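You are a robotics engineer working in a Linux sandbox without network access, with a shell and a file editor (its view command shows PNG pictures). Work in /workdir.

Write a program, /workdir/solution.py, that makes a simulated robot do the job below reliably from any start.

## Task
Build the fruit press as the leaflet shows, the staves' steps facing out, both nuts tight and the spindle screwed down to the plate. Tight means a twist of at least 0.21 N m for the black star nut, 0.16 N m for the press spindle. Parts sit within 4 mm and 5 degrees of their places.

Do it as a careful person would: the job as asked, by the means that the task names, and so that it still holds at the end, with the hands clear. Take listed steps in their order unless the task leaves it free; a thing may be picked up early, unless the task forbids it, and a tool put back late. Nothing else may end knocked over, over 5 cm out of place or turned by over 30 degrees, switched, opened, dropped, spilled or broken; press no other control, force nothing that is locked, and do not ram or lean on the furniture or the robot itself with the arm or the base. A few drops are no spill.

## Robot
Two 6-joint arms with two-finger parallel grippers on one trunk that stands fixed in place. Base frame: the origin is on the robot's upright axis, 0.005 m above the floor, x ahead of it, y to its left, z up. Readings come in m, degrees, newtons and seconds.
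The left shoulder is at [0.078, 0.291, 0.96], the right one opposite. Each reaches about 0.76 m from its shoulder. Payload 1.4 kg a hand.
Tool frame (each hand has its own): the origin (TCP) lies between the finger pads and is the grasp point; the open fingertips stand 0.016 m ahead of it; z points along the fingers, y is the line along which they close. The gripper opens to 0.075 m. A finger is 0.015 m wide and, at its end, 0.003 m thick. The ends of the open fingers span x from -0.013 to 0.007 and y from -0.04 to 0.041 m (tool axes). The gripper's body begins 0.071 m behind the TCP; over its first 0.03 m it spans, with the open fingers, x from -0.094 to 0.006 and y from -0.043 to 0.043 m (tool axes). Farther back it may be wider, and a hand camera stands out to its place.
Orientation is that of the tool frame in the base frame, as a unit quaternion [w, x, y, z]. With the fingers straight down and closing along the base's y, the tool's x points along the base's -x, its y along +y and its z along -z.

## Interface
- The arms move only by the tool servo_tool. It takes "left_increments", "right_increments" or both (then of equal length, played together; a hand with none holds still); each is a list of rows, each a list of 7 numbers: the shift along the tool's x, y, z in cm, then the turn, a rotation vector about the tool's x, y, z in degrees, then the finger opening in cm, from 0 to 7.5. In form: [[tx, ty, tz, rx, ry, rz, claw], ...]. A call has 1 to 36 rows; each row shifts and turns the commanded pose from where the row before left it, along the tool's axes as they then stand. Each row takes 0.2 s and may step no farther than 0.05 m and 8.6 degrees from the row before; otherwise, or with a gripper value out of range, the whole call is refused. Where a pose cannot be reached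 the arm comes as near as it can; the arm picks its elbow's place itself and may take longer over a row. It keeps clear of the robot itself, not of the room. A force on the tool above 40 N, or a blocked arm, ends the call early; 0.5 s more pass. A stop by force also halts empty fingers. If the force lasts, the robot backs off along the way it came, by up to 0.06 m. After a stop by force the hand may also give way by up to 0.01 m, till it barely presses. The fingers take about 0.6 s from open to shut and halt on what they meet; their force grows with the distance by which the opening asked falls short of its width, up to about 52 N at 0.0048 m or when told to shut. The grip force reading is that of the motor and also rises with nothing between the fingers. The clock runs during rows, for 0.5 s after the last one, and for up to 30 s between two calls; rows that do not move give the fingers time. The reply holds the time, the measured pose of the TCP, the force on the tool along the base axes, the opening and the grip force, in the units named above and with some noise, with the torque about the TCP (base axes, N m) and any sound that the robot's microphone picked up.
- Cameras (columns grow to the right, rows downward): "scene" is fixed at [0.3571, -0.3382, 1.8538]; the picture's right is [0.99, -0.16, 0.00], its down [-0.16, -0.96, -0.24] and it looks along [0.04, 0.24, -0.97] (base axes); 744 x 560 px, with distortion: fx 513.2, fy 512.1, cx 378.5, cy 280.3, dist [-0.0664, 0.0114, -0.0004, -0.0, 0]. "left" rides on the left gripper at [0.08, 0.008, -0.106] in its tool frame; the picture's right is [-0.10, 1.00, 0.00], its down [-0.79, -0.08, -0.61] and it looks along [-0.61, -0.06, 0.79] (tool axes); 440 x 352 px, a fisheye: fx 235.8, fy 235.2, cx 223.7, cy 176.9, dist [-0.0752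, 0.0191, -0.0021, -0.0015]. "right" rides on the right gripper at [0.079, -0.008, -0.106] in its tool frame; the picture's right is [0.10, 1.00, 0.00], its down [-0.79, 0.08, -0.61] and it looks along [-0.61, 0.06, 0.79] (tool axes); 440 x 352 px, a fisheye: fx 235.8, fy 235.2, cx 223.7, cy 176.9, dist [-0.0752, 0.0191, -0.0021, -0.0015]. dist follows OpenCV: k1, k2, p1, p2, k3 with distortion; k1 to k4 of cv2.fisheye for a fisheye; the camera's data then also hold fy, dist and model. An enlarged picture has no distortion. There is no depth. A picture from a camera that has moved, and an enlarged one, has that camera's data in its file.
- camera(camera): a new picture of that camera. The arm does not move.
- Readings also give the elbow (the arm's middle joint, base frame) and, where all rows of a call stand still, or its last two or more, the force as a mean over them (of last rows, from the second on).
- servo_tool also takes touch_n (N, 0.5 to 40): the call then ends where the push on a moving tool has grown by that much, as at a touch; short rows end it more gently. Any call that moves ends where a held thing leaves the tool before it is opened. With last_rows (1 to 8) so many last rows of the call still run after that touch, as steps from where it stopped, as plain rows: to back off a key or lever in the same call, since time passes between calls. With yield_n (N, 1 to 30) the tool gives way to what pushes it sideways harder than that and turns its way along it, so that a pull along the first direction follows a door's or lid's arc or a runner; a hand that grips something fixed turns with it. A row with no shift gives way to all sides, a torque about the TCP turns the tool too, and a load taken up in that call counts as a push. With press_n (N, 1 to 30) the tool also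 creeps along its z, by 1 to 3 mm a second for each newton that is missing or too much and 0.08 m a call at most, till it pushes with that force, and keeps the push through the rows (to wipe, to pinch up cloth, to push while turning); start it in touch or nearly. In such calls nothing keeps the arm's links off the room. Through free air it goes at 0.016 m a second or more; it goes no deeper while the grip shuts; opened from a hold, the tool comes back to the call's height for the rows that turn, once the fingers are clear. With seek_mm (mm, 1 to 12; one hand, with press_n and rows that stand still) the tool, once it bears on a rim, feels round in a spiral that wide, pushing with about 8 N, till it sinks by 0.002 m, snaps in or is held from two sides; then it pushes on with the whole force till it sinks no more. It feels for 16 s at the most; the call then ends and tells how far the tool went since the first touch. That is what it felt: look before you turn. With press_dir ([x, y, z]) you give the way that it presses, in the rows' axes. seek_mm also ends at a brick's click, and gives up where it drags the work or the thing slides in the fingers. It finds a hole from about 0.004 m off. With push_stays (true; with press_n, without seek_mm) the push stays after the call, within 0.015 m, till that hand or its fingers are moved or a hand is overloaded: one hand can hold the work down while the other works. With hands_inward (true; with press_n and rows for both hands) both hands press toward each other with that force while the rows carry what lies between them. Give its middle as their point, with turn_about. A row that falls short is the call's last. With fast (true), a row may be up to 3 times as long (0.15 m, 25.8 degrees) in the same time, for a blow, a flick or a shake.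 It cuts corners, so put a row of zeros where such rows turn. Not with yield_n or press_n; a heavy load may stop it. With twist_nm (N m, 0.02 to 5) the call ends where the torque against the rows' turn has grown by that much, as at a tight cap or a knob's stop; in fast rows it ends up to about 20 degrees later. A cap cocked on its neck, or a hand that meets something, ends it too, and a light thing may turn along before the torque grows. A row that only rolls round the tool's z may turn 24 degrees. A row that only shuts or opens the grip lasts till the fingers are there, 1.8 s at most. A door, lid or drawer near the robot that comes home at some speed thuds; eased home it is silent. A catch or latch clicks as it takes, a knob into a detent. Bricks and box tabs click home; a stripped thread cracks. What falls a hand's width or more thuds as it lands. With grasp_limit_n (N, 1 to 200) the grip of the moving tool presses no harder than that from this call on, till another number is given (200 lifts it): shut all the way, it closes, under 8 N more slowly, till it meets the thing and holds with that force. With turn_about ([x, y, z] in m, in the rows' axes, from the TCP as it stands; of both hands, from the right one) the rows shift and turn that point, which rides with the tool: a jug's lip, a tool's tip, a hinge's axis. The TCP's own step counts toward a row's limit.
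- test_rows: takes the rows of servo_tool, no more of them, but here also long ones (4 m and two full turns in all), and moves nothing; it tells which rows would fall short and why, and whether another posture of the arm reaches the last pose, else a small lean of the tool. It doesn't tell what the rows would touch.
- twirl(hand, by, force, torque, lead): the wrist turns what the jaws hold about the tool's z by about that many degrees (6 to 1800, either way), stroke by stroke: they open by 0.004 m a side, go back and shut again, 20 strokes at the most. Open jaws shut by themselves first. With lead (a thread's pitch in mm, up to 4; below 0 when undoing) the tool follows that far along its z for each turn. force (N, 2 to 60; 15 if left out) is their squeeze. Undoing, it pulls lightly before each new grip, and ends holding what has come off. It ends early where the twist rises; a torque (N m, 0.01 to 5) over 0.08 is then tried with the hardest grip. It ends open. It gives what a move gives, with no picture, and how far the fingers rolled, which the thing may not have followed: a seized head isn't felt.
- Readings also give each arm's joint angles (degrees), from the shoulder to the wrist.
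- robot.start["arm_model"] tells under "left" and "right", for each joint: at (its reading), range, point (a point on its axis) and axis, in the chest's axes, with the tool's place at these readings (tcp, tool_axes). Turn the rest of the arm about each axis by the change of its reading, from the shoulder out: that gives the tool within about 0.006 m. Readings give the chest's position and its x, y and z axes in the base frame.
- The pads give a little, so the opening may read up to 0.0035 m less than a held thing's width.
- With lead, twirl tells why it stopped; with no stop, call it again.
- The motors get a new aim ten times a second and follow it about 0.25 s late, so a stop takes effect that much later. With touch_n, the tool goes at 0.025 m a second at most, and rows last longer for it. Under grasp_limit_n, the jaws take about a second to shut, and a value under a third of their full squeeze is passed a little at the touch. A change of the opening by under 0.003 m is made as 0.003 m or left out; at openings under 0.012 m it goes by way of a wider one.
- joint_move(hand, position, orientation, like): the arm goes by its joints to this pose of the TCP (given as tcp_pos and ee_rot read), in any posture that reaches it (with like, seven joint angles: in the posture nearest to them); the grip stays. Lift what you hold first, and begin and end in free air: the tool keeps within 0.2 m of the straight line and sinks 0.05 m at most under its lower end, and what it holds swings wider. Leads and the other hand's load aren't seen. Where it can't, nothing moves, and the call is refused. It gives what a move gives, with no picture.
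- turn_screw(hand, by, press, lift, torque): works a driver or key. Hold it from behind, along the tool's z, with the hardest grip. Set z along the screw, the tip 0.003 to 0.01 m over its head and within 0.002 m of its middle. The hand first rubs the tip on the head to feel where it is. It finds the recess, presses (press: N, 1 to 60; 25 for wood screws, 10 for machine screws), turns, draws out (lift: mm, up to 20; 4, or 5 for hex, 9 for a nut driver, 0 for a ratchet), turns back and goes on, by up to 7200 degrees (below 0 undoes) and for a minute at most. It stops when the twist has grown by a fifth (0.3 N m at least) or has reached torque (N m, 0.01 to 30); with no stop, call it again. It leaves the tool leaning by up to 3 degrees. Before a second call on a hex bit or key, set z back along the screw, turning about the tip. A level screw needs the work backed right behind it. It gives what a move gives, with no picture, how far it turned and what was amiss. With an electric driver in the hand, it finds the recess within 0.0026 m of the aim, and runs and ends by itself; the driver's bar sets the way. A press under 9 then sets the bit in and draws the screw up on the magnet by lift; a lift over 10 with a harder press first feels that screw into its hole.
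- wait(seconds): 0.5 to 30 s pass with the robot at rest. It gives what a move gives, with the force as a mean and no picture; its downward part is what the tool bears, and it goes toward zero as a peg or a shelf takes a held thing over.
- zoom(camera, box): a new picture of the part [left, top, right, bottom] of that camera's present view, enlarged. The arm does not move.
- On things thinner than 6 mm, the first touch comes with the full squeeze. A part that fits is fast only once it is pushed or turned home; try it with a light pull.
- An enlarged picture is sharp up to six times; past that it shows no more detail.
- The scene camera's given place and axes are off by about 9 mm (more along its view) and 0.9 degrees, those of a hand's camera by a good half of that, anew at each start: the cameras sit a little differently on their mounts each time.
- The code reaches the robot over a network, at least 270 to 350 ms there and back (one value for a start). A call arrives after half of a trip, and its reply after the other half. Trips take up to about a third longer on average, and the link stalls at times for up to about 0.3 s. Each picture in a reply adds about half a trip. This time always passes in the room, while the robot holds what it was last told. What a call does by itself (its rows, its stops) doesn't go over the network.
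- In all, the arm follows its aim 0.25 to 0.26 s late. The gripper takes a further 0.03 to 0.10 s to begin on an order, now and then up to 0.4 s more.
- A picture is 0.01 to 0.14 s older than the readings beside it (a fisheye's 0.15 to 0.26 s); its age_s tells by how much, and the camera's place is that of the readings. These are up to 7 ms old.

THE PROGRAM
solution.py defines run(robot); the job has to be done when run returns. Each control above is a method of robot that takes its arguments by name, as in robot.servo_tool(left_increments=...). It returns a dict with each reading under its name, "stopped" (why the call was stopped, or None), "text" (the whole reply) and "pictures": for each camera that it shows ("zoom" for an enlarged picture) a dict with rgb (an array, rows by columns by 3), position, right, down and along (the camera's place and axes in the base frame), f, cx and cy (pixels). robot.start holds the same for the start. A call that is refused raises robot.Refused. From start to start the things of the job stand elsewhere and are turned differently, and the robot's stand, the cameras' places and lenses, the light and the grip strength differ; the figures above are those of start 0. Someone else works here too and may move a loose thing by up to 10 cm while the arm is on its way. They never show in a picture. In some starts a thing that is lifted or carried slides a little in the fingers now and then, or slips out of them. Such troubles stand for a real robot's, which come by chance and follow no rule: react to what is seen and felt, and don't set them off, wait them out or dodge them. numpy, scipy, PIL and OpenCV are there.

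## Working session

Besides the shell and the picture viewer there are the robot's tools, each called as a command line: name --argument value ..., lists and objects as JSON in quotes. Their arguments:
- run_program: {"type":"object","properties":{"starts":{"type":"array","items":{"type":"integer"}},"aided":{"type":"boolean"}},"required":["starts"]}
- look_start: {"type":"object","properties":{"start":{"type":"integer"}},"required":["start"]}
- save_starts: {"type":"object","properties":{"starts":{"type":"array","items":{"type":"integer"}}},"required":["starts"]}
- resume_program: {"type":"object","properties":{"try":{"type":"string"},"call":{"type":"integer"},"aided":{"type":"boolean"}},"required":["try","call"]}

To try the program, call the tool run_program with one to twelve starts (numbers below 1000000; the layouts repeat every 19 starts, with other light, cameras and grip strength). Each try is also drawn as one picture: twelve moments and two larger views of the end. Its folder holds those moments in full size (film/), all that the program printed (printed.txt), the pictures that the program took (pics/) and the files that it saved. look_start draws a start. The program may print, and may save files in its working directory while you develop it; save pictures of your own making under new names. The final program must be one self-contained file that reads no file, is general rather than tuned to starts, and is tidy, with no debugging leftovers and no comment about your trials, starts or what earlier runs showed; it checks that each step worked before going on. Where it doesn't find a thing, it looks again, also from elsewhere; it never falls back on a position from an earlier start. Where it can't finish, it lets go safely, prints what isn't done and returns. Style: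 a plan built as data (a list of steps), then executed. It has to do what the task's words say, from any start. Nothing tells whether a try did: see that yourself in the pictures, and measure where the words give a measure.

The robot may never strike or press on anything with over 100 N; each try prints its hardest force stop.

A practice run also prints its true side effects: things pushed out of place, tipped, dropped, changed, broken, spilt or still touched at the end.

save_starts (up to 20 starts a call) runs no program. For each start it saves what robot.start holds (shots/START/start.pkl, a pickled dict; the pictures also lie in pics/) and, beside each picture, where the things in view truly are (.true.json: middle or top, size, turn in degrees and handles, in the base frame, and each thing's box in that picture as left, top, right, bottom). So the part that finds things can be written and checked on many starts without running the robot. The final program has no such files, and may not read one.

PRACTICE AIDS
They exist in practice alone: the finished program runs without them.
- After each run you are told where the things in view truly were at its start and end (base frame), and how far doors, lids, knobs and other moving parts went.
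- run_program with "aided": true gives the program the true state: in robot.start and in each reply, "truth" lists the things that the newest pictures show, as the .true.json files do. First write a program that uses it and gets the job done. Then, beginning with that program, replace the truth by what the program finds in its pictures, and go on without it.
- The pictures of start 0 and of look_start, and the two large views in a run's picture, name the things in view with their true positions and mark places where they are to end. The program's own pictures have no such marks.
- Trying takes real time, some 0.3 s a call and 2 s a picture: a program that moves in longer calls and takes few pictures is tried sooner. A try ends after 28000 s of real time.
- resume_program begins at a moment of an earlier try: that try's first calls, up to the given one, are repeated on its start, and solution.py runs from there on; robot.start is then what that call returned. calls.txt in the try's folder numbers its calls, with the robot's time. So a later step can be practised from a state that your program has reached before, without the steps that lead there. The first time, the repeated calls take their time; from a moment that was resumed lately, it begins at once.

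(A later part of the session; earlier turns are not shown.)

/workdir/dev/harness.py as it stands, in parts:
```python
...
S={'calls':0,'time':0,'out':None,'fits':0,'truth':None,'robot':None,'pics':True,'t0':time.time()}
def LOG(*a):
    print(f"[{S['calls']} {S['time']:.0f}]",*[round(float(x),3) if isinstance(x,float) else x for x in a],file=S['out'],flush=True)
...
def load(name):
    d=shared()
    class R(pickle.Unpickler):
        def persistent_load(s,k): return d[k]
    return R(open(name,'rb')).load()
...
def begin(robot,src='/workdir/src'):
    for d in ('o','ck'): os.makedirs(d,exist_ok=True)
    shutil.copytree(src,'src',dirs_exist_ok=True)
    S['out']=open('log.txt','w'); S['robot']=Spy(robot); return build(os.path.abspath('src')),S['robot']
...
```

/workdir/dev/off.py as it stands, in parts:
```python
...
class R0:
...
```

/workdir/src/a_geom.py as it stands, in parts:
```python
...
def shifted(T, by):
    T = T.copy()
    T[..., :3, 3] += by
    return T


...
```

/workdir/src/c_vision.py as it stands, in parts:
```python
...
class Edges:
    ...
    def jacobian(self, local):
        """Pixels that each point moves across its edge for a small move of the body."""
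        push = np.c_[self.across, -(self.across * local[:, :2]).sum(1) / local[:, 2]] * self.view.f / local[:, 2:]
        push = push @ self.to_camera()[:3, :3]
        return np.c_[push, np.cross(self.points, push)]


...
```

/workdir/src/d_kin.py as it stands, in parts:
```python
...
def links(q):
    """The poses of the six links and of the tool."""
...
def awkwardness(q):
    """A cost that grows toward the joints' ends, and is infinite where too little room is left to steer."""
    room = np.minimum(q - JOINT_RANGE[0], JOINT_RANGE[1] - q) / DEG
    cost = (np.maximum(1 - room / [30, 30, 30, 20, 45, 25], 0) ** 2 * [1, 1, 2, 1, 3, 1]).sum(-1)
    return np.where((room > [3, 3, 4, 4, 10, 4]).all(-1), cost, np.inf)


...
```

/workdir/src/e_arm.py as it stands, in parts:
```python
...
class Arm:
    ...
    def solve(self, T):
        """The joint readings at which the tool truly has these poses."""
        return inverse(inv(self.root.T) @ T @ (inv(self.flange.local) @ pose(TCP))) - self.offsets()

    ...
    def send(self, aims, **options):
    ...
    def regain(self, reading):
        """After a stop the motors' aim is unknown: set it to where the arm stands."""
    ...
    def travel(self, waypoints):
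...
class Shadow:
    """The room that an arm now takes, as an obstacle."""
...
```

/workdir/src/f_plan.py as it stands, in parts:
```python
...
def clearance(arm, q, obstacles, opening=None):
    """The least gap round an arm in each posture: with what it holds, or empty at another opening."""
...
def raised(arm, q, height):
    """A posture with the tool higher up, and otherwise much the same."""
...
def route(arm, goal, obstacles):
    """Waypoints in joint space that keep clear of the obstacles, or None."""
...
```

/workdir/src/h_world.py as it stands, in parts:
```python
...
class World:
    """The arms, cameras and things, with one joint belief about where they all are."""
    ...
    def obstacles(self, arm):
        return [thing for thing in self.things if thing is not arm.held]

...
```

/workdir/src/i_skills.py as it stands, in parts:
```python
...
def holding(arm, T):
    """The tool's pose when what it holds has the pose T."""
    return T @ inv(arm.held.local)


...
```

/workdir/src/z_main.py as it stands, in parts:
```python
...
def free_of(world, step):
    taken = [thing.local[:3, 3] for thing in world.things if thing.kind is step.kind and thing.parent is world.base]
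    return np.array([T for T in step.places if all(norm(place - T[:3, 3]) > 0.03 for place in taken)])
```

```bash
cd /workdir && cat src/i_skills.py src/z_main.py dev/harness.py dev/off.py dev/plans.py
```

```text
# ---------------------------------------------------------------- handling the parts

def holding(arm, T):
    """The tool's pose when what it holds has the pose T."""
    return T @ inv(arm.held.local)


def roomiest_opening(world, arm, thing, T, width):
    """How far to open the fingers round a thing so that they stay clear of both it and its neighbours."""
    others = [other for other in world.things if other not in (thing, world.table)]
    q = arm.solve(np.array([T, shifted(T, 0.02 * Z)]))
    gaps = np.minimum(np.array([12, 9, 7, 5, 3, 1.8]) * MM, (WIDE_OPEN - width) / 2)
    return width + 2 * max(gaps, key=lambda gap: min(gap, clearance(arm, q, others, width + 2 * gap).min() + 0.001) + gap / 5)


def flat_axes(T):
    """Level axes, the second of which is the line along which the fingers close."""
    closing = unit(T[:3, 1] * (1, 1, 0))
    return np.array([np.cross(closing, Z), closing, Z]).T


def take_hold(world, arm, thing, grasp, width, squeeze):
    """Shut the fingers on a thing, which then rides with the tool."""
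    arm.grip(0, squeeze)
    LOG("  gripped", thing.kind.name, width / MM, arm.width / MM)  # DEV
    if not width - 0.0045 < arm.width < width + 0.003 or arm.width < 0.0004:
        arm.grip(width + 0.016)
        raise Trouble(f"the fingers did not close properly on the {thing.kind.name}")
    off = twist(inv(arm.tool.T) @ thing.T @ grasp) * (1, 0, 1, 0, 1, 0)
    thing.parent, thing.local, arm.held = arm.tool, pose(off[:3], off[3:]) @ inv(grasp), thing
    world.belief.reset(thing, (1.5, 0.4, 1.5), (0.7, 3, 0.7), arm.tool.T)


def pick_up(world, carry):
    thing, arm, kind = carry.thing, carry.arm, carry.thing.kind
    grasp, width = kind.grasps[carry.grasp], kind.widths[carry.grasp]
    arm.grip(roomiest_opening(world, arm, thing, thing.T @ grasp, width))
    world.move(arm, arm.solve(shifted(thing.T @ grasp, 0.04 * Z)))
    world.belief.loosen(thing, (2, 2, 0), (0, 0, 5), pose(thing.centre()))
    if world.look([arm.eye, world.eye], [thing], 0.007, 3) < POOR_FIT:
        raise Trouble(f"the {kind.name} is not where it was")
    COMPARE(world, [thing])  # DEV
    axes, gap = flat_axes(thing.T @ grasp), (arm.opening - width) / 2 / MM
    arm.settle(shifted(thing.T @ grasp, 0.03 * Z), tolerance((3, gap / 3, 8), 2, axes))
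    arm.glide(shifted(thing.T @ grasp, 0.002 * Z))
    world.look([arm.eye], [thing], 0.004)
    arm.settle(thing.T @ grasp, tolerance((2, 1.3, 1.6), 2, axes))
    take_hold(world, arm, thing, grasp, width, kind.squeeze)
    arm.glide(shifted(arm.tool.T, 0.04 * Z))
    if world.look([arm.eye, world.eye], [thing], 0.008, 3) < POOR_FIT:
        raise Trouble(f"the {kind.name} does not sit in the fingers")
    COMPARE(world, [thing])  # DEV
    LOG("  in hand", twist(thing.local @ grasp) / np.repeat([MM, DEG], 3))  # DEV


def may_have_slid(world, arm, share=1.0):
    world.belief.loosen(arm.held, share * np.array([1.5, 0.1, 1.5]), share * np.array([0.3, 3, 0.3]), arm.tool.T)


def let_go(world, arm, T, parent):
    """Open the fingers, taking the held thing to be at T from now on, and lift the hand off it."""
    thing = arm.held
    opening = roomiest_opening(world, arm, thing, arm.tool.T, arm.width + 0.001)
    thing.put(T, parent)
    arm.held = None
    arm.relax()
    arm.grip(opening)
    world.belief.reset(thing, (1.5, 1.5, 0.3), (0, 0, 3), pose(thing.centre()))
    arm.glide(shifted(arm.tool.T, 0.04 * Z))


def put_down(world, arm, T):
    world.move(arm, arm.solve(holding(arm, shifted(T, 0.04 * Z))))
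    thing = arm.held
    may_have_slid(world, arm)
    if world.look([arm.eye, world.eye], [thing], 0.008, 3) < POOR_FIT:
        raise Trouble(f"the {thing.kind.name} does not sit in the fingers")
    arm.glide(holding(arm, shifted(T, 0.01 * Z)))
    arm.settle(holding(arm, shifted(T, 0.008 * Z)), tolerance(4, (1, 1, 3)), thing.local[:3, 3])
    arm.glide(shifted(arm.tool.T, (T[2, 3] - thing.T[2, 3] - 0.007) * Z), 0.003, learn=False)
    let_go(world, arm, shifted(T, (thing.T - T)[:3, 3] * (1, 1, 0)), world.level)
    if world.look([arm.eye, world.eye], [thing], 0.006, 2) < POOR_FIT:
        raise Trouble(f"the {thing.kind.name} did not stay where it was put")
    COMPARE(world, [thing])  # DEV


def fetch(world, kind, places, shifts, bias=0.0):
    """Get a part in hand so that it can be brought to one of some places on the press; gives the arm and the place."""
    moves = [pose(world.base.T[:3, :3] @ shift) for shift in shifts]
    for _ in range(6):
        carry = plan_carry(world, world.loose(kind), world.base.T @ places, moves, bias)
        if carry is None:
            raise Trouble(f"no hand can bring the {kind.name} to its place")
        pick_up(world, carry)
        if carry.goal is not None:
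            return carry.arm, places[carry.goal]
        put_down(world, carry.arm, carry.to)
    raise Trouble(f"the {kind.name} does not come to hand")


class Fitting:
    """A held part on its way into its place on the press, watched by all cameras."""

    def __init__(self, world, arm, place, shift):
        self.world, self.arm, self.thing, self.place = world, arm, arm.held, place
        world.move(arm, arm.solve(self.tool_at(shift)))
        self.eyes = world.watch(arm, self.thing.T[:3, 3] - 0.02 * Z)
        world.belief.loosen(world.base, (0.3, 0.3, 0), (0, 0, 0.1))
        self.look(0.008)

    def tool_at(self, shift):
        return holding(self.arm, self.world.base.T @ shifted(self.place, shift))

    def off(self):
        return twist(inv(self.world.base.T @ self.place) @ self.thing.T)

    def look(self, reach, slide=1.0):
        thing, world = self.thing, self.world
        if self.arm.held:
            may_have_slid(world, self.arm, slide)
        near = np.vstack([thing.kind.skin * (1.1, 1.1, 0.9), thing.kind.skin - 0.025 * Z, 0.045 * np.array([X, Y, -X, -Y])])
        regions = [near[near[:, 0] * side > 0.03] for side in (-1, 1)] if thing.kind is BAR else [near]
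        if world.look(self.eyes, [thing, world.base], reach, 3, [apply(thing.T, points) for points in regions]) < POOR_FIT:
            raise Trouble(f"the {thing.kind.name} is not where it should be")
        LOG("  seen", self.off() / np.repeat([MM, DEG], 3), world.belief.doubt(thing, world.base) / MM)  # DEV
        COMPARE(world, [thing])  # DEV

    def line_up(self, height, mm, degrees):
        """Hold the part just over a height, so that a dip of the shoulder alone brings it there in line."""
        arm = self.arm
        arm.glide(self.tool_at((height + 0.008) * Z))
        for attempt in range(4):
            foot = self.thing.local[:3, 3]
            way, lift = arm.swing(foot)
            weight = tolerance((mm, mm, 2.5), degrees, np.array([X, Y, way]).T)
            over = arm.chain(arm.toward(self.tool_at(height * Z)) + 0.005 * lift)[6] @ inv(arm.chain(arm.q)[6]) @ arm.tool.T
            if attempt and norm(weight @ arm.miss(over, foot)) < 1.5:
                break
            arm.settle(over, weight, foot)
            self.look(0.003, 0.1)

    def dip(self, height):
        """Lower the part to a height with the shoulder alone, which keeps it from wandering."""
        for extra in (0.002, 0.006):
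            if self.off()[2] > height + 0.002:
                lift = self.arm.swing(self.thing.local[:3, 3])[1]
                self.arm.follow(self.arm.q - np.linspace(0.002, self.off()[2] - height + extra, 7)[:, None] * lift, learn=False)
                LOG("  dipped", self.off() / np.repeat([MM, DEG], 3))  # DEV

    def work_down(self, height):
        """Lower the part to a height, circling a little where it catches; gives whether it got there."""
        caught = 0
        while caught < 4:
            before = self.off()[2]
            self.arm.glide(self.tool_at(max(before - 0.02, height - 0.006 - 0.002 * caught) * Z), 0.003, False, 0.0018 * caught)
            LOG("  pushed", caught, self.off() / np.repeat([MM, DEG], 3))  # DEV
            self.look(0.006)
            if self.off()[2] < height + 0.0028:
                return True
            caught = caught + 1 if self.off()[2] > before - 0.005 else 0
        return False

    def lower(self, gates, degrees, end=0.0):
        """Bring the part down through some narrow gates, each a height and the play there (mm)."""
        for _ in range(5):
            for height, mm in gates:
                self.line_up(height * MM, mm, degrees)
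                self.dip(max((height - 7) * MM, end))
            if self.work_down(end):
                return
            self.arm.glide(self.tool_at((gates[0][0] + 15) * MM * Z), 0.004, False)
            self.look(0.008)
        raise Trouble(f"the {self.thing.kind.name} does not go into its place")

    def leave(self):
        """Let go of the part, and see that it stays in its place."""
        world, thing = self.world, self.thing
        let_go(world, self.arm, world.base.T @ self.place @ pose(self.off()[:3] * (1, 1, 0), self.off()[5] * Z), world.base)
        world.belief.reset(thing, 1, (1, 1, 2))
        self.look(0.005)


def insert(world, step, places, bias=0.0):
    over = (step.gates[0][0] + 25) * MM * Z
    fitting = Fitting(world, *fetch(world, step.kind, places, [over], bias), over)
    fitting.lower(step.gates, step.degrees)
    fitting.leave()


def insert_stave(world, step, places):
    costs = filling_costs(world, STAVE, world.base.T @ places, LIFT)
    insert(world, step, places, costs - costs.min())


def slide_in(world, step, places):
    """Set the part down before its place and push it in."""
    before, over = -0.024 * Y, 0.04 * Z - 0.024 * Y
    fitting = Fitting(world, *fetch(world, step.kind, places, [before, over]), over)
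    arm = fitting.arm
    arm.glide(fitting.tool_at(before + 0.006 * Z))
    arm.settle(fitting.tool_at(before + 0.003 * Z), tolerance(2, 2), fitting.thing.local[:3, 3])
    for push in (0.002, 0.004, 0.006, 0.008):
        arm.glide(fitting.tool_at(push * (Y - Z)), 0.003, learn=False)
        fitting.look(0.005)
        if norm(fitting.off()[:3]) < 0.0028:
            break
    fitting.leave()


# ---------------------------------------------------------------- the job

Step = namedtuple("Step", "what kind places skill gates degrees torque", defaults=((), 1.5, 0))


def turned(count, *place, first=0):
    """Poses at a place on the press (mm), evenly turned."""
    return yawed((first + np.arange(count) * 360 / count) * DEG, np.array(place) * MM)


POCKETS = turned(8, 0, 0, 0) @ pose(np.array([0, 58.5, 60]) * MM)
PLAN = [
    Step("the cup under the spout", CUP, turned(24, 0, -116, 12.2), slide_in),
    *[Step(f"stave {k + 1} in its pocket", STAVE, POCKETS, insert_stave, [(16, 0.7)]) for k in range(8)],
    Step("the black hoop round the staves' feet", BLACK_HOOP, turned(2, 0, 0, 76, first=90), insert, [(79, 2), (57, 0.9)]),
    Step("the steel hoop on the staves' steps", STEEL_HOOP, turned(2, 0, 0, 133, first=90), insert, [(22, 1.3)]),
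    Step("the plate in the basket", PLATE, turned(24, 0, 0, 76), insert, [(79, 1.3)]),
    Step("the crossbar on the posts", BAR, turned(2, 0, 0, 178), insert, [(27, 0.7)], (1, 1, 0.4)),
]


def free_of(world, step):
    taken = [thing.local[:3, 3] for thing in world.things if thing.kind is step.kind and thing.parent is world.base]
    return np.array([T for T in step.places if all(norm(place - T[:3, 3]) > 0.03 for place in taken)])
"""development runner: builds module `press` from src, logs, saves checkpoints"""
import sys,os,types,glob,pickle,time,traceback,shutil
for k in ('OMP_NUM_THREADS','OPENBLAS_NUM_THREADS'): os.environ[k]='1'
import numpy as np, cv2
cv2.setNumThreads(1)
np.set_printoptions(precision=2,suppress=True,linewidth=220)
S={'calls':0,'time':0,'out':None,'fits':0,'truth':None,'robot':None,'pics':True,'t0':time.time()}
def LOG(*a):
    print(f"[{S['calls']} {S['time']:.0f}]",*[round(float(x),3) if isinstance(x,float) else x for x in a],file=S['out'],flush=True)
def overlay(view,found=None,size=420,bodies=None):
    sc=size/max(view.size)
    im=cv2.resize(view.rgb[:,:,::-1],None,fx=sc,fy=sc,interpolation=cv2.INTER_CUBIC)
    if bodies is not None:
        R=P.Rendering(view,[b for b in dict.fromkeys([*bodies,*view.blockers]) if view.shows(b)]); found=[(P.Edges(R,b,4,500),0,0) for b in bodies if b in R.placed]
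    for e,*_ in found:
        if e.view is not view or not len(e.points): continue
        l,g,b=e.match(1.5); uv=(view.pixels(l)+.5)*sc-.5
        for p,w in zip(np.clip(uv,-9,9999),b): cv2.circle(im,(int(p[0]*16),int(p[1]*16)),10,(255,255,0) if w>.5 else (255,0,255),-1,cv2.LINE_AA,4)
    return im
def sheet(ims,cols,name):
    H=max(i.shape[0] for i in ims);W=max(i.shape[1] for i in ims);n=-(-len(ims)//cols)
    o=np.zeros((H*n,W*min(cols,len(ims)),3),np.uint8)
    for k,i in enumerate(ims): o[k//cols*H:k//cols*H+i.shape[0],k%cols*W:k%cols*W+i.shape[1]]=i
    cv2.imwrite(name,o)
def DEBUG_FIT(views,found):
    S['last']=views,found
    if S['pics'] and S['out'] and views and not hasattr(views[0],'old') and sys._getframe(2).f_code.co_name!='try_pose':
        S['fits']+=1; sheet([overlay(v,found) for v in views],4,f"o/{S['calls']:04d}_{S['fits']%1000:03d}.jpg")
def build(src='/workdir/src'):
    global P
    P=types.ModuleType('press'); sys.modules['press']=P
    P.__dict__.update(LOG=LOG,DEBUG_FIT=DEBUG_FIT,CHECKPOINT=checkpoint,COMPARE=compare)
    for f in sorted(glob.glob(src+'/[a-z]_*.py')): exec(compile(open(f).read(),f,'exec'),P.__dict__)
    P.View.__getstate__=lambda v:{**v.__dict__,'colour':None}
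    def back(v,d): v.__dict__.update(d); v.colour=P.log_colours(v.rgb,v.gain)
    P.View.__setstate__=back
    init=P.View.__init__
    def init2(v,picture,camera,gain): init(v,picture,camera,gain); v.gain=gain
    P.View.__init__=init2
    return P
def shared():
    d={'robot':S['robot'],'grip':P.GRIPPER_MESH}
    for k,v in P.__dict__.items():
        if isinstance(v,P.Kind): d[k]=v; d[k+'.mesh']=v.mesh
    for i,m in enumerate(P.FINGER_MESHES+P.LINK_MESHES[:4]): d[f'm{i}']=m
    return d
def dump(obj,name):
    ids={id(v):k for k,v in shared().items() if v is not None}
    class W(pickle.Pickler):
        def persistent_id(s,o): return ids.get(id(o))
    with open(name,'wb') as f: W(f).dump(obj)
def load(name):
    d=shared()
    class R(pickle.Unpickler):
        def persistent_load(s,k): return d[k]
    return R(open(name,'rb')).load()
def checkpoint(world,tag,extra=None):
    if S['out']: dump((world,extra,S['calls']),f"ck/{S['calls']:04d}_{S['time']:.1f}_{tag}.pkl"); LOG('CHECKPOINT',tag,'real',round(time.time()-S['t0']),'cpu',round(time.process_time()))
NAMES={'base':'press base','cup':'cup','stave':'stave','black hoop':'black hoop','steel hoop':'steel hoop','plate':'plate','crossbar':'crossbar','nut':'nut','spindle':'spindle'}
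def compare(world,things,truth=None,log=LOG):
    """belief against the truth, both taken relative to the base"""
    truth=truth or S['truth']
    if not truth: return
    b=[t for t in truth if 'press base' in t['name']]
    if b: S['base']=b[0]
    b=S['base']; W=world.base.T; yaw=P.bearing(W[:3,0])
    M=P.yawed(yaw,[*b['centre'][:2],b['foot_top_z'][0]])@P.pose([0,.0298,0])@P.inv(W); out=[]
    for th in things:
        c=[t for t in truth if NAMES.get(th.kind.name,'?') in t['name']]
        if not c: continue
        p=P.apply(M,th.centre()); t=min(c,key=lambda t:P.norm(p-t['centre']))
        e=(p-t['centre'])*1e3,P.wrap(P.bearing(th.T[:3,0])/P.DEG-t['yaw'],360/th.kind.turns)
        log('  truth',th.kind.name,e[0].round(1),'yaw',round(e[1],1),'tilt',round(np.degrees(np.arccos(min(th.T[2,2],1))),1),t['tilt'],'true z',round(1e3*(t['foot_top_z'][0]-b['foot_top_z'][0]))); out.append((th,t,*e))
    return out
class Spy:
    def __init__(s,robot): s._r=robot; s.start=robot.start; s.Refused=robot.Refused; S['truth']=robot.start.get('truth'); S['time']=robot.start.get('time_s',0)
    def __getattr__(s,name):
        def call(**k):
            try: r=getattr(s._r,name)(**k)
            except s.Refused as e: LOG('REFUSED',name,e); raise
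            S['calls']+=1; S['time']=r.get('time_s',S['time']); S['truth']=r.pop('truth',S['truth']); S['reply']=r
            if 'left_width' in r:
                extra=[l for l in r['text'].split('\n') if not l.startswith(('left','right','chest','time_s'))]
                if extra or r['stopped']: LOG('  !!',name,r['stopped'],extra)
            return r
        return call
def begin(robot,src='/workdir/src'):
    for d in ('o','ck'): os.makedirs(d,exist_ok=True)
    shutil.copytree(src,'src',dirs_exist_ok=True)
    S['out']=open('log.txt','w'); S['robot']=Spy(robot); return build(os.path.abspath('src')),S['robot']
def resume(name):
    world,extra,S['calls']=load(name); return world,extra
"""an ideal world for trying plans without the simulator"""
import sys;sys.path.append('/workdir/dev')
import harness as H, pickle, json, numpy as np, time
P=H.build(); globals().update({k:v for k,v in P.__dict__.items() if not k.startswith('__')})
def truth(s):
    T={}
    for c in ('scene','left','right'):
        for t in json.load(open(f'/workdir/shots/{s}/pics/000_{c}.true.json'))['things']: T[(t['name'],tuple(t['centre']))]=t
    return list(T.values())
class R0:
    Refused=KeyError
    def __init__(s,n): s.start=pickle.load(open(f'/workdir/shots/{n}/start.pkl','rb'))
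def world(s):
    w=World(R0(s));b=[t for t in truth(s) if 'base' in t['name']][0]
    w.level.local=yawed(b['yaw']*DEG,[*b['centre'][:2],b['foot_top_z'][0]])@pose([0,.03,0]);w.base=Thing(BASE,w.level.T,w.level)
    w.table=Thing(BENCH,pose([.66,0,w.level.T[2,3]]),w.level);w.things+=[w.base,w.table];return w
"""walk through the plan with ideal moves"""
from off import *
from multiprocessing import Pool
P.LOG=lambda *a:None
def one(s):
    w,_,_=H.load(f'/workdir/dev/sv/w{s}.pkl'); o=f'{s:2d}'; t=time.time()
    extra=[Step('',NUT,np.vstack([turned(24,x,0,194) for x in(-102,102)]),None,[(11,1)])]*2+[Step('',SPINDLE,turned(24,0,0,172),None,[(28,1)])]
    for step in PLAN[:13]+extra:
        pl=free_of(w,step); k=step.kind; bias=0
        sh=[-.024*Y,.04*Z-.024*Y] if k is CUP else [(step.gates[0][0]+25)*MM*Z]
        if k is STAVE: bias=filling_costs(w,k,w.base.T@pl,LIFT); bias-=bias.min()
        o+=' '+(k.name[:2] if k is not STAVE else '')+':'
        if not w.loose(k): o+='?'; continue
        for _ in range(5):
            c=plan_carry(w,w.loose(k),w.base.T@pl,[pose(w.base.T[:3,:3]@x) for x in sh],bias)
            if c is None:
                th=min(w.loose(k),key=lambda x:min(norm((x.T-a.root.T)[:2,3]) for a in w.arms))
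                o+='FAIL%.2f'%min(norm((th.T-a.root.T)[:2,3]) for a in w.arms); th.put(w.base.T@pl[np.argmin(bias)],w.base); break
            o+=c.arm.hand[0]+'%d'%round(LEANS[c.grasp%len(LEANS)]/DEG)
            c.thing.put(c.to,w.level if c.goal is None else w.base)
            if c.goal is not None: break
    return o+' %.0fs'%(time.time()-t)
for o in Pool(2).map(one,[int(a) for a in sys.argv[1:]] or range(19),1): print(o)
```

```bash
cd /workdir && ls runs | tail -8; ls runs/019_start0/ck runs/019_start9/ck; ./lg 019_start0 "fit\|settle" | tail -32; ./lg 019_start9 "fit\|settle" | tail -26
```

```text
018_start0
018_start14
018_start3
018_start9
019_start0
019_start14
019_start3
019_start9
runs/019_start0/ck:
0072_114.4_survey.pkl
0114_207.5_step0.pkl
0163_292.0_step1.pkl
0209_365.8_step2.pkl
0254_448.1_step3.pkl
0292_504.0_step4.pkl
0328_566.2_step5.pkl
0373_630.1_step6.pkl
0407_687.8_step7.pkl
0420_719.5_crash.pkl

runs/019_start9/ck:
0074_127.2_survey.pkl
0104_209.5_step0.pkl
0144_279.1_step1.pkl
0186_350.1_step2.pkl
0260_473.7_step3.pkl
0272_502.3_crash.pkl
[391 667] truth stave [-0.5 0.2 -0.9] yaw -0.1 tilt 1.4 2 true z 103
[395 671] seen [0.89 -1.64 22.79 0.01 -0.06 -0.32] 0.357
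[395 671] truth stave [-0.2 -0.5 -1.7] yaw -0.0 tilt 0.1 0 true z 84
[396 675] dipped [1.24 0.63 14.28 0.9 0.14 -0.32]
[397 678] dipped [1.37 0.07 10.69 1.12 0.12 -0.29]
[398 681] pushed 0 [1.52 -0.68 0.89 -0.37 0.04 0.07]
[401 681] seen [0.46 -0.49 0.45 0.07 0.16 -0.04] 0.483
[401 681] truth stave [-0.3 -0. -2.1] yaw 0.3 tilt 0.2 0 true z 62
[407 688] seen [0.38 -0.42 0.36 0.15 -0. 0.01] 0.468
[407 688] truth stave [-0.4 -0.2 -2.1] yaw 0.3 tilt 0.2 0 true z 62
[407 688] CHECKPOINT step7 real 807 cpu 53
[407 688] plan stave 4.14 [(0), (1)] left 87 lean 42 2
[411 698] truth stave [-0.4 -0.8 -0.5] yaw 0.1 tilt 0.0 0 true z 0
[416 707] gripped stave 36.0 35.2
[419 710] truth stave [0. -1.6 -0.1] yaw 0.0 tilt 0.6 1 true z 41
[419 710] in hand [-0.23 0.05 -0.78 0.38 0.53 0.18]
[420 720] Traceback (most recent call last):
 File "solution.py", line 9, in run
 step.skill(w,step,P.free_of(w,step)); H.checkpoint(w,f'step{k}')
 ~~~~~~~~~~^^^^^^^^^^^^^^^^^^^^^^^^^^
 File "/workdir/runs/019_start0/src/i_skills.py", line 194, in insert_stave
 insert(world, step, places, costs - costs.min())
 ~~~~~~^^^^^^^^^^^^^^^^^^^^^^^^^^^^^^^^^^^^^^^^^^
 File "/workdir/runs/019_start0/src/i_skills.py", line 187, in insert
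 File "/workdir/runs/019_start0/src/i_skills.py", line 108, in __init__
 world.move(arm, arm.solve(self.tool_at(shift)))
 ~~~~~~~~~~^^^^^^^^^^^^^^^^^^^^^^^^^^^^^^^^^^^^^
 File "/workdir/runs/019_start0/src/h_world.py", line 47, in move
 raise Blocked(f"the {arm.hand} arm finds no free way")
press.Blocked: the left arm finds no free way

[420 720] CHECKPOINT crash real 840 cpu 59
[254 466] seen [-1.26 0.5 0.5 0.63 0.3 0.03] 0.566
[254 466] truth stave [-0.8 1.2 -1. ] yaw 0.6 tilt 0.7 1 true z 62
[260 474] seen [-0.75 -0.02 0.3 -0.01 0.1 1.05] 0.57
[260 474] truth stave [-0.8 0.9 -1.2] yaw 0.6 tilt 0.1 0 true z 62
[260 474] CHECKPOINT step3 real 537 cpu 41
[260 474] plan stave 2.17 [(1), (9)] left 53 lean 66 2
[264 484] truth stave [-3.4 -0.9 0.4] yaw 0.1 tilt 0.0 0 true z 0
[268 491] gripped stave 36.0 35.1
[271 494] truth stave [-3.4 -0.5 -0.4] yaw -0.2 tilt 0.8 1 true z 40
[271 494] in hand [-0.83 -0.12 -0.43 -0.37 -0.85 0.68]
[272 502] Traceback (most recent call last):
 File "solution.py", line 9, in run
 step.skill(w,step,P.free_of(w,step)); H.checkpoint(w,f'step{k}')
 ~~~~~~~~~~^^^^^^^^^^^^^^^^^^^^^^^^^^
 File "/workdir/runs/019_start9/src/i_skills.py", line 194, in insert_stave
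 insert(world, step, places, costs - costs.min())
 ~~~~~~^^^^^^^^^^^^^^^^^^^^^^^^^^^^^^^^^^^^^^^^^^
 File "/workdir/runs/019_start9/src/i_skills.py", line 187, in insert
 File "/workdir/runs/019_start9/src/i_skills.py", line 108, in __init__
 world.move(arm, arm.solve(self.tool_at(shift)))
 ~~~~~~~~~~^^^^^^^^^^^^^^^^^^^^^^^^^^^^^^^^^^^^^
 File "/workdir/runs/019_start9/src/h_world.py", line 47, in move
 raise Blocked(f"the {arm.hand} arm finds no free way")
press.Blocked: the left arm finds no free way

[272 502] CHECKPOINT crash real 565 cpu 44
```

View /workdir/start0/pics/000_scene.png

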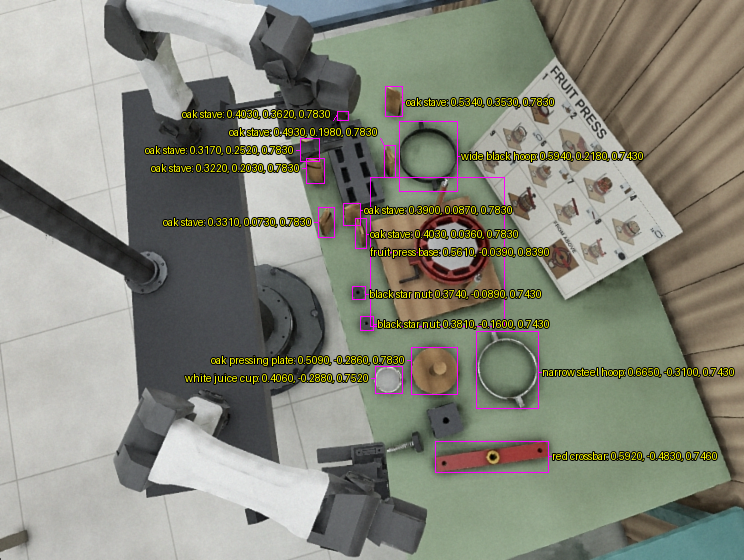

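```bash
cd /workdir/dev && cat > t.py <<'E'
from off import *
H.S['robot']=R0(0)
for ck in ('019_start0/ck/0420_719.5_crash.pkl','019_start9/ck/0272_502.3_crash.pkl'):
    w,_,_=H.load('/workdir/runs/'+ck); a=w.arms[0]
    print(ck,'q',a.q/DEG, 'clear',clearance(a,a.q,w.obstacles(a)))
    for T in free_of(w,PLAN[1]):
        q=a.solve(holding(a,w.base.T@shifted(T,.041*Z)))
        if awkwardness(q)<np.inf or True:
            print(q/DEG,awkwardness(q),[(t.kind.name,round(clearance(a,q,[t])*1e3,1)) for t in w.obstacles(a) if clearance(a,q,[t])<0.012], route(a,q,[*w.obstacles(a),Shadow(w.arms[1])]) is not None)
E
python t.py
```

```text
019_start0/ck/0420_719.5_crash.pkl q [-50.38  36.07 113.37  57.72 -41.84  58.32] clear 0.029999999999999992
[ -12.7    63.94   45.3    54.83   44.52 -114.14] 0.6985507682897797 [('base', np.float64(8.9)), ('stave', np.float64(6.6)), ('stave', np.float64(7.8))] False
019_start9/ck/0272_502.3_crash.pkl q [  8.91  15.47 145.09 -48.12   3.     0.11] clear 0.02923065401781089
[ -36.25   82.19   13.15  146.    -11.39 -176.47] inf [] True
[-31.24  82.02  13.15 144.38  24.57 165.59] inf [] True
[-27.72  79.38  13.15 122.12  57.59 129.64] inf [] True
[-27.86  76.78  13.15  44.91  54.82  39.3 ] inf [('base', np.float64(1.8))] True
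[-32.55  62.88  43.38   6.79  13.39   3.47] 0.09725077774135255 [('stave', np.float64(7.8))] False
```

```bash
cd /workdir && ls runs/019_start14/ck; grep -n "plan\|CHECK" runs/019_start14/log.txt | tail -8 | cut -c1-140; grep -v "cand\|fit\|truth" runs/019_start14/log.txt | sed 's/np.int64//g; s/np.float64//g; s/  */ /g; s/\[ /[/g' | awk '/plan stave/{n++} {a[n]=a[n] "\n" $0} END{print a[n]}' | sed -n 1,60p | cut -c1-150
```

```text
0073_130.9_survey.pkl
0116_227.5_step0.pkl
0207_392.9_step1.pkl
0251_482.1_step2.pkl
0289_538.7_step3.pkl
0349_646.0_step4.pkl
0383_706.1_step5.pkl
0421_770.7_step6.pkl
0774_1401.0_crash.pkl
395:[349 646] CHECKPOINT step4 real 779 cpu 43
396:[349 646]   plan stave 2.46 [np.int64(0), np.int64(7)] left 73 lean 72 4
429:[383 706] CHECKPOINT step5 real 854 cpu 46
430:[383 706]   plan stave 4.13 [np.int64(0), np.int64(5)] left 71 lean 60 4
470:[421 771] CHECKPOINT step6 real 933 cpu 49
471:[421 771]   plan stave 4.67 [np.int64(0), np.int64(780), np.int64(1007)] left 8 lean 24 4
497:[447 817]   plan stave 1.67 [np.int64(0), np.int64(2)] right 52 lean 60 3
982:[774 1401] CHECKPOINT crash real 1803 cpu 71

[447 817] plan stave 1.67 [(0), (2)] right 52 lean 60 3
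[452 831] settle [1.48 -1.31 -6.44 0.04 -0.16 1.18] 1.162
[453 834] nudge [-0.39 0.82 0. -0.73 -0.75 -0.83] [-0.37 0.66 0.03 -0.52 -0.58 -0.7 ]
[453 834] settle [-0.58 0.59 -1.87 0.55 -0.6 0.87] 0.683
[455 836] settle [0.41 2.51 -1.1 -0.21 -0.18 0.25] 2.063
[456 839] nudge [-0.2 0. 0. -0.32 -1.27 -0.34] [-0.44 0.03 0.03 -0.7 -1.58 -0.68]
[456 839] settle [-1.4 0.58 -0.6 -0.76 -0.63 -0.81] 1.114
[457 840] nudge [0.31 0. 0. 0.3 0.4 0.34] [0.01 -0.03 -0.01 0.22 -0. 0.06]
[457 840] settle [-1.03 0.93 -0.33 -0.67 -0.75 -0.78] 1.111
[458 842] gripped stave 36.0 35.0
[461 844] in hand [1.06 0.11 -1.32 -0.03 -1.18 0.26]
[464 865] watch inf [((1.335117496822011), (7))] 0.299 -0.236
[467 865] seen [-0.95 -4. 31.45 -1.69 0.23 -0.8 ] 0.404
[468 869] settle [-3.16 -2.51 -4.74 0.01 0.23 -0.06] 4.873
[469 871] nudge [0. 0.15 0. 0.92 0. -0.72] [-0.03 0.2 -1.89 1.42 -0.02 -0.6 ]
[469 871] settle [-6.16 -1.26 -12.78 0.25 0.88 -0.29] 7.402
[470 873] nudge [0. 0. 1.93 -0.6 0. 0.43] [-0.07 0.01 0.19 0.19 -0.01 0.36]
[470 873] settle [-4.39 -0.18 -10.48 0.17 0.27 -0.03] 5.437
[471 875] nudge [0. 0.77 0. 0.47 -0.33 0. ] [0.03 0.58 -0.9 0.62 -0.5 0.03]
[471 875] settle [-2.72 -2.93 -8.83 -0.03 -0.13 -0.54] 5.085
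[472 877] nudge [0. 0. 1.28 -0.4 0.51 0. ] [0.02 -0.02 1.08 -0.23 0.01 -0.02]
[472 877] settle [1.05 -1.78 -1.35 0.24 -0.95 -0.59] 3.2
[473 878] nudge [0. 0.07 0. 0. 0.44 -0.22] [0.04 0.16 -2.06 0.5 0.28 -0.18]
[473 878] settle [-6.09 -3.33 -13.76 0.05 0.61 -0.47] 8.158
[474 880] nudge [0. -1.21 4.6 -2.3 0.32 0. ] [0.01 0. 2.49 -1.37 0.22 -0.01]
[474 880] settle [-1.74 -0.76 1.49 0.55 -0.47 -0.28] 3.247
[475 882] nudge [0. -0.3 0. 0.57 0. 0. ] [-0.09 0.01 -2.47 1.71 -0.09 -0. ]
[475 882] settle [-5.74 -0.26 -12.32 0.26 0.27 -0.19] 6.939
[476 884] nudge [0. -1.37 5.08 -3.23 0. 0.85] [0.07 0.02 2.94 -1.96 0.01 0.3 ]
[476 884] settle [-0.11 -1.06 4.59 0.46 -0.89 -0.24] 3.109
[479 884] seen [0.62 2.12 16.54 0.05 0.06 -0.17] 0.376
[479 884] settle [-0.89 -0.72 4.46 0.06 -0.42 0.17] 3.492
[480 888] nudge [0. -0.55 0. 0.59 0. -0.23] [0.06 -0.09 -1.42 1.19 0.04 -0.18]
[480 888] settle [-2.22 -1.52 -3.77 0.05 -0.01 0.08] 3.112
[481 890] nudge [0. 0.16 0. 0.56 0. -0.39] [0.03 0.18 -1.9 1.39 0.03 -0.31]
[481 890] settle [-4.5 -1.63 -11.99 0.13 0.52 -0.06] 5.718
[482 892] nudge [0. 0.84 0. 0.63 0. 0. ] [-0.01 1.1 -1.58 1.13 -0.09 -0.01]
[482 892] settle [-3.88 -1.18 -7.39 0.3 -0.12 -0.1 ] 4.572
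[483 894] nudge [0. -1.41 4.15 -2.39 0. 0. ] [-0. -1.67 2.43 -2.28 -0.01 0.11]
[483 894] settle [-6.97 -2.56 -16.07 -0.27 1.29 -0.05] 8.561
[484 896] nudge [0. 1.04 0. 1.16 0. 0. ] [-0.02 1.26 -1.75 1.97 0. -0.11]
[484 896] settle [-3.41 -0.76 -8.1 0.29 -0.08 -0.09] 4.089
[485 898] nudge [0. 0. 1.28 -0.53 0. 0.2 ] [-0.03 0. 0.01 -0.2 0. 0.22]
[485 898] settle [-4.11 -0.88 -8.64 0.09 -0.04 0.08] 4.807
[486 900] nudge [0. 0. 1.3 -0.4 0. 0.24] [0.07 -0. 1.04 -0.78 0.03 0.3 ]
[486 900] settle [-1.93 -2.4 -2.97 0.02 -0.48 0.11] 3.85
[487 902] nudge [0. 0. 0. 0.7 0.15 -0.61] [-0.03 -0.07 -2.12 1.47 0.28 -0.41]
[487 902] settle [-6.4 -0.77 -15.5 0.16 0.53 0.25] 7.721
[490 902] seen [4.68 7.34 36.86 1.55 -0.81 -0.36] 0.32
[490 902] settle [-7.4 -1.6 -15.9 -0.41 1.25 0.36] 9.232
[491 906] nudge [0. 1.05 0. 1.12 -0.23 0. ] [0.01 1.6 -3.6 2.61 -0.22 -0.01]
[491 906] settle [-6.81 -2.82 -16.4 -0.32 0.65 0.12] 9.019
[492 908] nudge [0. 0. 2.37 -0.49 0. -0.27] [-0.01 0.01 1.7 0.09 0. -0.29]
[492 908] settle [0.18 0.39 -2.73 0.44 -0.95 -0.01] 1.796
[493 910] nudge [0. 0.28 0. -0.25 -0.09 0. ] [0.05 0.26 -2.11 -0.19 -0.09 0.02]
[493 910] settle [-8.11 -3.99 -16.55 -0.29 1.02 -0.17] 10.842
[494 912] nudge [0. -1.12 4.55 -1.49 0. -0.62] [0.03 0.05 2.52 -0.7 -0.01 -0.6 ]
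[494 912] settle [-1.51 -0.74 1.37 0.67 -0.46 -0.5 ] 2.894
[495 913] nudge [0. -0.27 0. 0.46 0.22 0.36] [-0.05 -0.43 -3.6 2.4 0.39 0.59]
```

```bash
cd /workdir/dev && cat > t.py <<'E'
from off import *
H.S['robot']=R0(14)
import glob
for ck in sorted(glob.glob('/workdir/runs/019_start14/ck/*')):
    w,_,_=H.load(ck)
    for a in w.arms: print(ck[-16:],a.hand,'q',a.q/DEG,'aim-q',(a.aim-a.q)/DEG)
E
python t.py; grep -n "!!" ../runs/019_start14/log.txt | head -5 | cut -c1-300; sed -n 460,475p ../runs/019_start14/calls.txt | cut -c1-200; python - <<'E'
import pickle
s=pickle.load(open('/workdir/shots/0/start.pkl','rb'))
for j in s['arm_model']['right']['joints'] if 'joints' in s['arm_model']['right'] else s['arm_model']['right']: print(j)
E
```

```text
130.9_survey.pkl left q [ 59.59 -22.51  99.47  69.9   -0.1   -0.2 ] aim-q [0.41 0.51 0.53 0.1  0.1  0.2 ]
130.9_survey.pkl right q [-60.13 -22.53  99.96  70.29   0.21  -0.21] aim-q [ 0.13  0.53  0.04 -0.29 -0.21  0.21]
_227.5_step0.pkl left q [-12.5   36.3   69.21  62.22  41.51  71.86] aim-q [-0.08  0.1  -0.29  0.23  0.03  0.11]
_227.5_step0.pkl right q [26.67 62.   46.5  57.8   6.69 26.03] aim-q [ 0.01 -0.64 -0.16 -0.2  -0.    0.05]
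_392.9_step1.pkl left q [-30.43  75.62  23.71   6.6   12.73   3.1 ] aim-q [ 0.05 -0.46  1.37 -0.54  0.02  0.01]
_392.9_step1.pkl right q [ -0.79  41.01  73.01  38.69 -41.2  -99.  ] aim-q [-0.07  0.01 -0.59  0.43 -0.41 -0.42]
_482.1_step2.pkl left q [-7.04 37.22 85.01 15.39 45.41 82.39] aim-q [ 0.19 -0.38  0.01  0.11  0.28 -0.09]
_482.1_step2.pkl right q [24.54 58.01 47.61 13.21 21.1  13.49] aim-q [ 0.03 -0.27  1.35 -0.44  0.07  0.  ]
_538.7_step3.pkl left q [-16.17  26.5  101.39   2.5   39.31  73.  ] aim-q [ 0.41  0.37 -0.31  0.4   0.29  0.51]
_538.7_step3.pkl right q [19.6  47.56 59.23 26.04 13.62 14.17] aim-q [ 0.01 -0.87  0.79 -0.44 -0.02  0.02]
_646.0_step4.pkl left q [-35.08  51.78  78.07 -29.81   7.32   0.3 ] aim-q [-0.01 -0.53 -0.04  0.09  0.01  0.02]
_646.0_step4.pkl right q [  1.69  10.01 119.72   2.2  -34.58 -26.81] aim-q [-0.22 -0.01 -0.04  0.2   0.02  0.08]
_706.1_step5.pkl left q [-44.66  50.58  71.11  -7.49 -43.61 -18.67] aim-q [ 0.   -0.47 -0.03  0.05  0.05 -0.  ]
_706.1_step5.pkl right q [  1.69  10.01 119.72   2.2  -34.58 -26.81] aim-q [-0.22 -0.01 -0.04  0.2   0.02  0.08]
_770.7_step6.pkl left q [-28.02  44.58  75.1   -1.11  13.79   6.92] aim-q [ 0.01 -0.33 -0.32  0.18  0.04 -0.02]
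_770.7_step6.pkl right q [ 24.52 -12.61 135.11  -0.71  -4.22  -0.99] aim-q [-0.23  1.02  0.39 -0.13 -0.63 -0.71]
1401.0_crash.pkl left q [-11.28  40.33  88.74   5.62  42.59  77.8 ] aim-q [ 0.15  0.05 -0.53 -0.16  0.18  0.05]
1401.0_crash.pkl right q [ 18.66  60.92  41.82  17.82 -23.2  -13.81] aim-q [ 0.15 -0.3   2.49 -1.09 -0.22 -0.06]
460 844.9 s zoom
461 845.5 s zoom
462 854.7 s servo_tool
463 857.0 s servo_tool
464 865.1 s servo_tool
465 865.4 s zoom
466 866.0 s zoom
467 866.5 s zoom
468 869.1 s servo_tool
469 871.0 s servo_tool
470 873.0 s servo_tool
471 874.9 s servo_tool
472 876.8 s servo_tool
473 878.1 s servo_tool
474 880.0 s servo_tool
475 882.3 s servo_tool
at
range
point
axis
slides
tcp
tool_axes
```

```bash
cd /workdir && cp solution.py dev/runner_all.py && cat > solution.py <<'E'
import sys;sys.path.append('/workdir/dev')
import harness as H, traceback, numpy as np
def run(robot):
    P,r=H.begin(robot); D=P.DEG
    w=P.World(r)
    def band(a,q0):
        a.travel([q0]); out=[]
        for s in (1,-1):
            a.send(list(np.linspace(q0,q0+s*5*D,4))+list(np.linspace(q0+s*5*D,q0,10))+[q0]*2); out.append(a.q-q0)
        print(a.hand,'centre',(out[0]+out[1])/2/D,'half',(out[0]-out[1])/2/D)
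    for a in w.arms: a.travel([P.raised(a,a.q,.1),w.parking[a]])
    for a in w.arms:
        q0=np.array([0,45,32,20,0,0])*D
        band(a,q0)
        rd=r.wait(seconds=.5); q=a.q.copy(); t=H.S['time']
        a.regain(rd); print('regain moved',(a.q-q)/D,H.S['time']-t)
        band(a,q0)
        rng=np.random.default_rng(0)
        for k in range(5): a.travel([np.array([0,10,80,30,0,0])*D+rng.uniform(-1,1,6)*np.array([15,10,10,30,60,100])*D])
        band(a,q0)
        a.travel([w.parking[a]])
E
```

```text
(no output)
```

run_program --starts '[14,3]'

```text
start 14: the program ran to its end; ended at 167 s after 38 calls; force stops 0; side effects: none; picture: runs/020_start14/film.png
truly, at the start (base frame, m): fruit press base middle [0.618, -0.067, 0.84], turned -89.0 degrees; white juice cup middle [0.451, -0.161, 0.754], turned 172.0 degrees; oak stave middle [0.546, 0.226, 0.784], turned -84.0 degrees; oak stave middle [0.404, 0.364, 0.784], turned -154.0 degrees; oak stave middle [0.431, -0.012, 0.784], turned -171.0 degrees; oak stave middle [0.387, 0.284, 0.784], turned -3.0 degrees; oak stave middle [0.541, 0.394, 0.784], turned 71.0 degrees; oak stave middle [0.49, 0.236, 0.792], turned -89.0 degrees; oak stave middle [0.548, 0.343, 0.784], turned 135.0 degrees; oak stave middle [0.461, 0.03, 0.784], turned -155.0 degrees; wide black hoop middle [0.675, 0.185, 0.745], turned -87.0 degrees; narrow steel hoop middle [0.673, -0.311, 0.745], turned 108.0 degrees; oak pressing plate middle [0.508, -0.28, 0.785], turned -95.0 degrees; red crossbar middle [0.395, -0.451, 0.748], turned 77.0 degrees; black star nut middle [0.385, 0.072, 0.745], turned 152.0 degrees; black star nut middle [0.411, -0.076, 0.745], turned -110.0 degrees
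truly, at the end (base frame, m): fruit press base middle [0.618, -0.067, 0.84], turned -89.0 degrees; white juice cup middle [0.451, -0.161, 0.754], turned 172.0 degrees; oak stave middle [0.546, 0.226, 0.784], turned -84.0 degrees; oak stave middle [0.404, 0.364, 0.784], turned -154.0 degrees; oak stave middle [0.431, -0.012, 0.784], turned -171.0 degrees; oak stave middle [0.387, 0.284, 0.784], turned -3.0 degrees; oak stave middle [0.541, 0.394, 0.784], turned 71.0 degrees; oak stave middle [0.49, 0.236, 0.792], turned -89.0 degrees; oak stave middle [0.548, 0.343, 0.784], turned 135.0 degrees; oak stave middle [0.461, 0.03, 0.784], turned -155.0 degrees; wide black hoop middle [0.675, 0.185, 0.745], turned -87.0 degrees; narrow steel hoop middle [0.673, -0.311, 0.745], turned 108.0 degrees; oak pressing plate middle [0.508, -0.28, 0.785], turned -95.0 degrees; red crossbar middle [0.395, -0.451, 0.748], turned 77.0 degrees; black star nut middle [0.385, 0.072, 0.745], turned 152.0 degrees; black star nut middle [0.411, -0.076, 0.745], turned -110.0 degrees
left centre [-0.11 -0.03  1.09 -0.36 -0.05 -0.01] half [0.42 2.06 0.   1.64 0.85 0.71]
regain moved [-0.07 -0.   -0.08  0.02 -0.1  -0.07] 1.0999999999999979
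left centre [0.05 0.23 0.35 0.12 0.   0.05] half [0.32 1.96 0.85 1.7  0.79 0.74]
left centre [-0.13  0.64 -0.99  0.77  0.    0.07] half [0.29 1.68 0.9  1.13 0.71 0.95]
right centre [ 0.06  1.21 -1.93  1.02  0.11  0.05] half [ 0.44  1.5  -0.85  1.19  1.51  0.85]
regain moved [-0.07  0.01 -0.22  0.27 -0.1  -0.1 ] 1.1000000000000085
right centre [-0.05 -0.55  1.06 -0.59  0.02  0.05] half [0.54 1.05 0.84 0.89 1.55 1.04]
right centre [-0.11  0.15  0.95  0.2  -0.11 -0.08] half [ 0.42  2.25 -0.13  1.81  1.11  1.  ]

start 3: the program ran to its end; ended at 165 s after 38 calls; force stops 0; side effects: none; picture: runs/020_start3/film.png
truly, at the start (base frame, m): fruit press base middle [0.586, -0.2, 0.845], turned -98.0 degrees; white juice cup middle [0.343, -0.27, 0.759], turned 26.0 degrees; oak stave middle [0.363, -0.005, 0.789], turned -43.0 degrees; oak stave middle [0.56, 0.225, 0.789], turned 168.0 degrees; oak stave middle [0.361, 0.112, 0.789], turned -120.0 degrees; oak stave middle [0.401, 0.233, 0.789], turned -90.0 degrees; oak stave middle [0.519, 0.127, 0.789], turned 128.0 degrees; oak stave middle [0.345, 0.056, 0.789], turned -161.0 degrees; oak stave middle [0.497, 0.221, 0.789], turned 82.0 degrees; oak stave middle [0.509, 0.025, 0.789], turned 103.0 degrees; wide black hoop middle [0.625, 0.067, 0.75], turned -88.0 degrees; narrow steel hoop middle [0.61, -0.55, 0.75], turned -173.0 degrees; oak pressing plate middle [0.447, -0.413, 0.79], turned -85.0 degrees; red crossbar middle [0.347, -0.506, 0.753], turned -92.0 degrees; black star nut middle [0.396, -0.062, 0.75], turned -52.0 degrees; black star nut middle [0.364, -0.142, 0.75], turned 116.0 degrees
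truly, at the end (base frame, m): fruit press base middle [0.586, -0.2, 0.845], turned -98.0 degrees; white juice cup middle [0.343, -0.27, 0.759], turned 26.0 degrees; oak stave middle [0.363, -0.005, 0.789], turned -43.0 degrees; oak stave middle [0.56, 0.225, 0.789], turned 168.0 degrees; oak stave middle [0.361, 0.112, 0.789], turned -120.0 degrees; oak stave middle [0.401, 0.233, 0.789], turned -90.0 degrees; oak stave middle [0.519, 0.127, 0.789], turned 128.0 degrees; oak stave middle [0.345, 0.056, 0.789], turned -161.0 degrees; oak stave middle [0.497, 0.221, 0.789], turned 82.0 degrees; oak stave middle [0.509, 0.025, 0.789], turned 103.0 degrees; wide black hoop middle [0.625, 0.067, 0.75], turned -88.0 degrees; narrow steel hoop middle [0.61, -0.55, 0.75], turned -173.0 degrees; oak pressing plate middle [0.447, -0.413, 0.79], turned -85.0 degrees; red crossbar middle [0.347, -0.506, 0.753], turned -92.0 degrees; black star nut middle [0.396, -0.062, 0.75], turned -52.0 degrees; black star nut middle [0.364, -0.142, 0.75], turned 116.0 degrees
left centre [ 0.05  0.28  0.04 -0.11  0.15  0.01] half [0.35 2.09 0.46 1.41 1.05 0.7 ]
regain moved [-0.11 -0.01  0.11 -0.   -0.19 -0.03] 1.0
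left centre [ 0.1   0.31 -0.29 -0.04  0.29 -0.01] half [ 0.32  1.93 -0.48  1.27  1.09  0.81]
left centre [ 0.    0.81 -0.64  0.43  0.15  0.08] half [0.39 1.91 0.16 1.15 1.13 0.69]
right centre [ 0.06  0.63 -0.    0.4   0.04  0.14] half [ 0.38  2.33 -0.19  1.92  0.86  0.75]
regain moved [-0.09  0.07 -0.    0.39 -0.07 -0.1 ] 1.1000000000000085
right centre [ 0.05  0.14  1.04 -0.15  0.05 -0.05] half [0.36 1.49 1.06 0.85 0.74 0.74]
right centre [ 0.03  0.65  0.29  0.5  -0.1   0.04] half [0.42 2.15 0.19 1.5  0.92 0.65]
```

```bash
cd /workdir && cat > solution.py <<'E'
import sys;sys.path.append('/workdir/dev')
import harness as H, traceback, numpy as np
def run(robot):
    P,r=H.begin(robot); D=P.DEG
    w=P.World(r)
    def err(a,tag):
        rd=H.S['reply']; ch=P.links(a.q); J=P.jacobian(ch,ch[6,:3,3])
        lead=-np.r_[rd[a.hand+'_contact_force'],rd[a.hand+'_torque']]@J/P.STIFFNESS
        H.LOG(tag,'aim',round(a.aim[2]/D,2),'aim-q',((a.aim-a.q)/D)[1:4],'true-aim',((a.q+lead-a.aim)/D))
    for a in w.arms: a.travel([P.raised(a,a.q,.1),w.parking[a]])
    a=w.arms[1]; rad=np.array([0,-.5,1,-.5,0,0])*D
    for e in (70,42,30):
        q0=np.array([0,45,e,10,0,0])*D
        a.travel([q0]); err(a,'arrive')
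        a.regain(H.S['reply']); a.send([a.aim]*3); err(a,'regain')
        for s in [-.5]*6+[.5]*6:
            a.send([a.aim+s*rad]*3); err(a,'step')
        for s in [-3,-3,3,3]:
            a.send([a.aim+s*rad]+[a.aim]*3); err(a,f'pulse{s}')
        for s in [-3,-3,3,3]:
            a.send([a.aim+s*D*np.array([0,0,0,1,0,1])]+[a.aim]*3); err(a,f'wpulse{s}')
E
```

```text
(no output)
```

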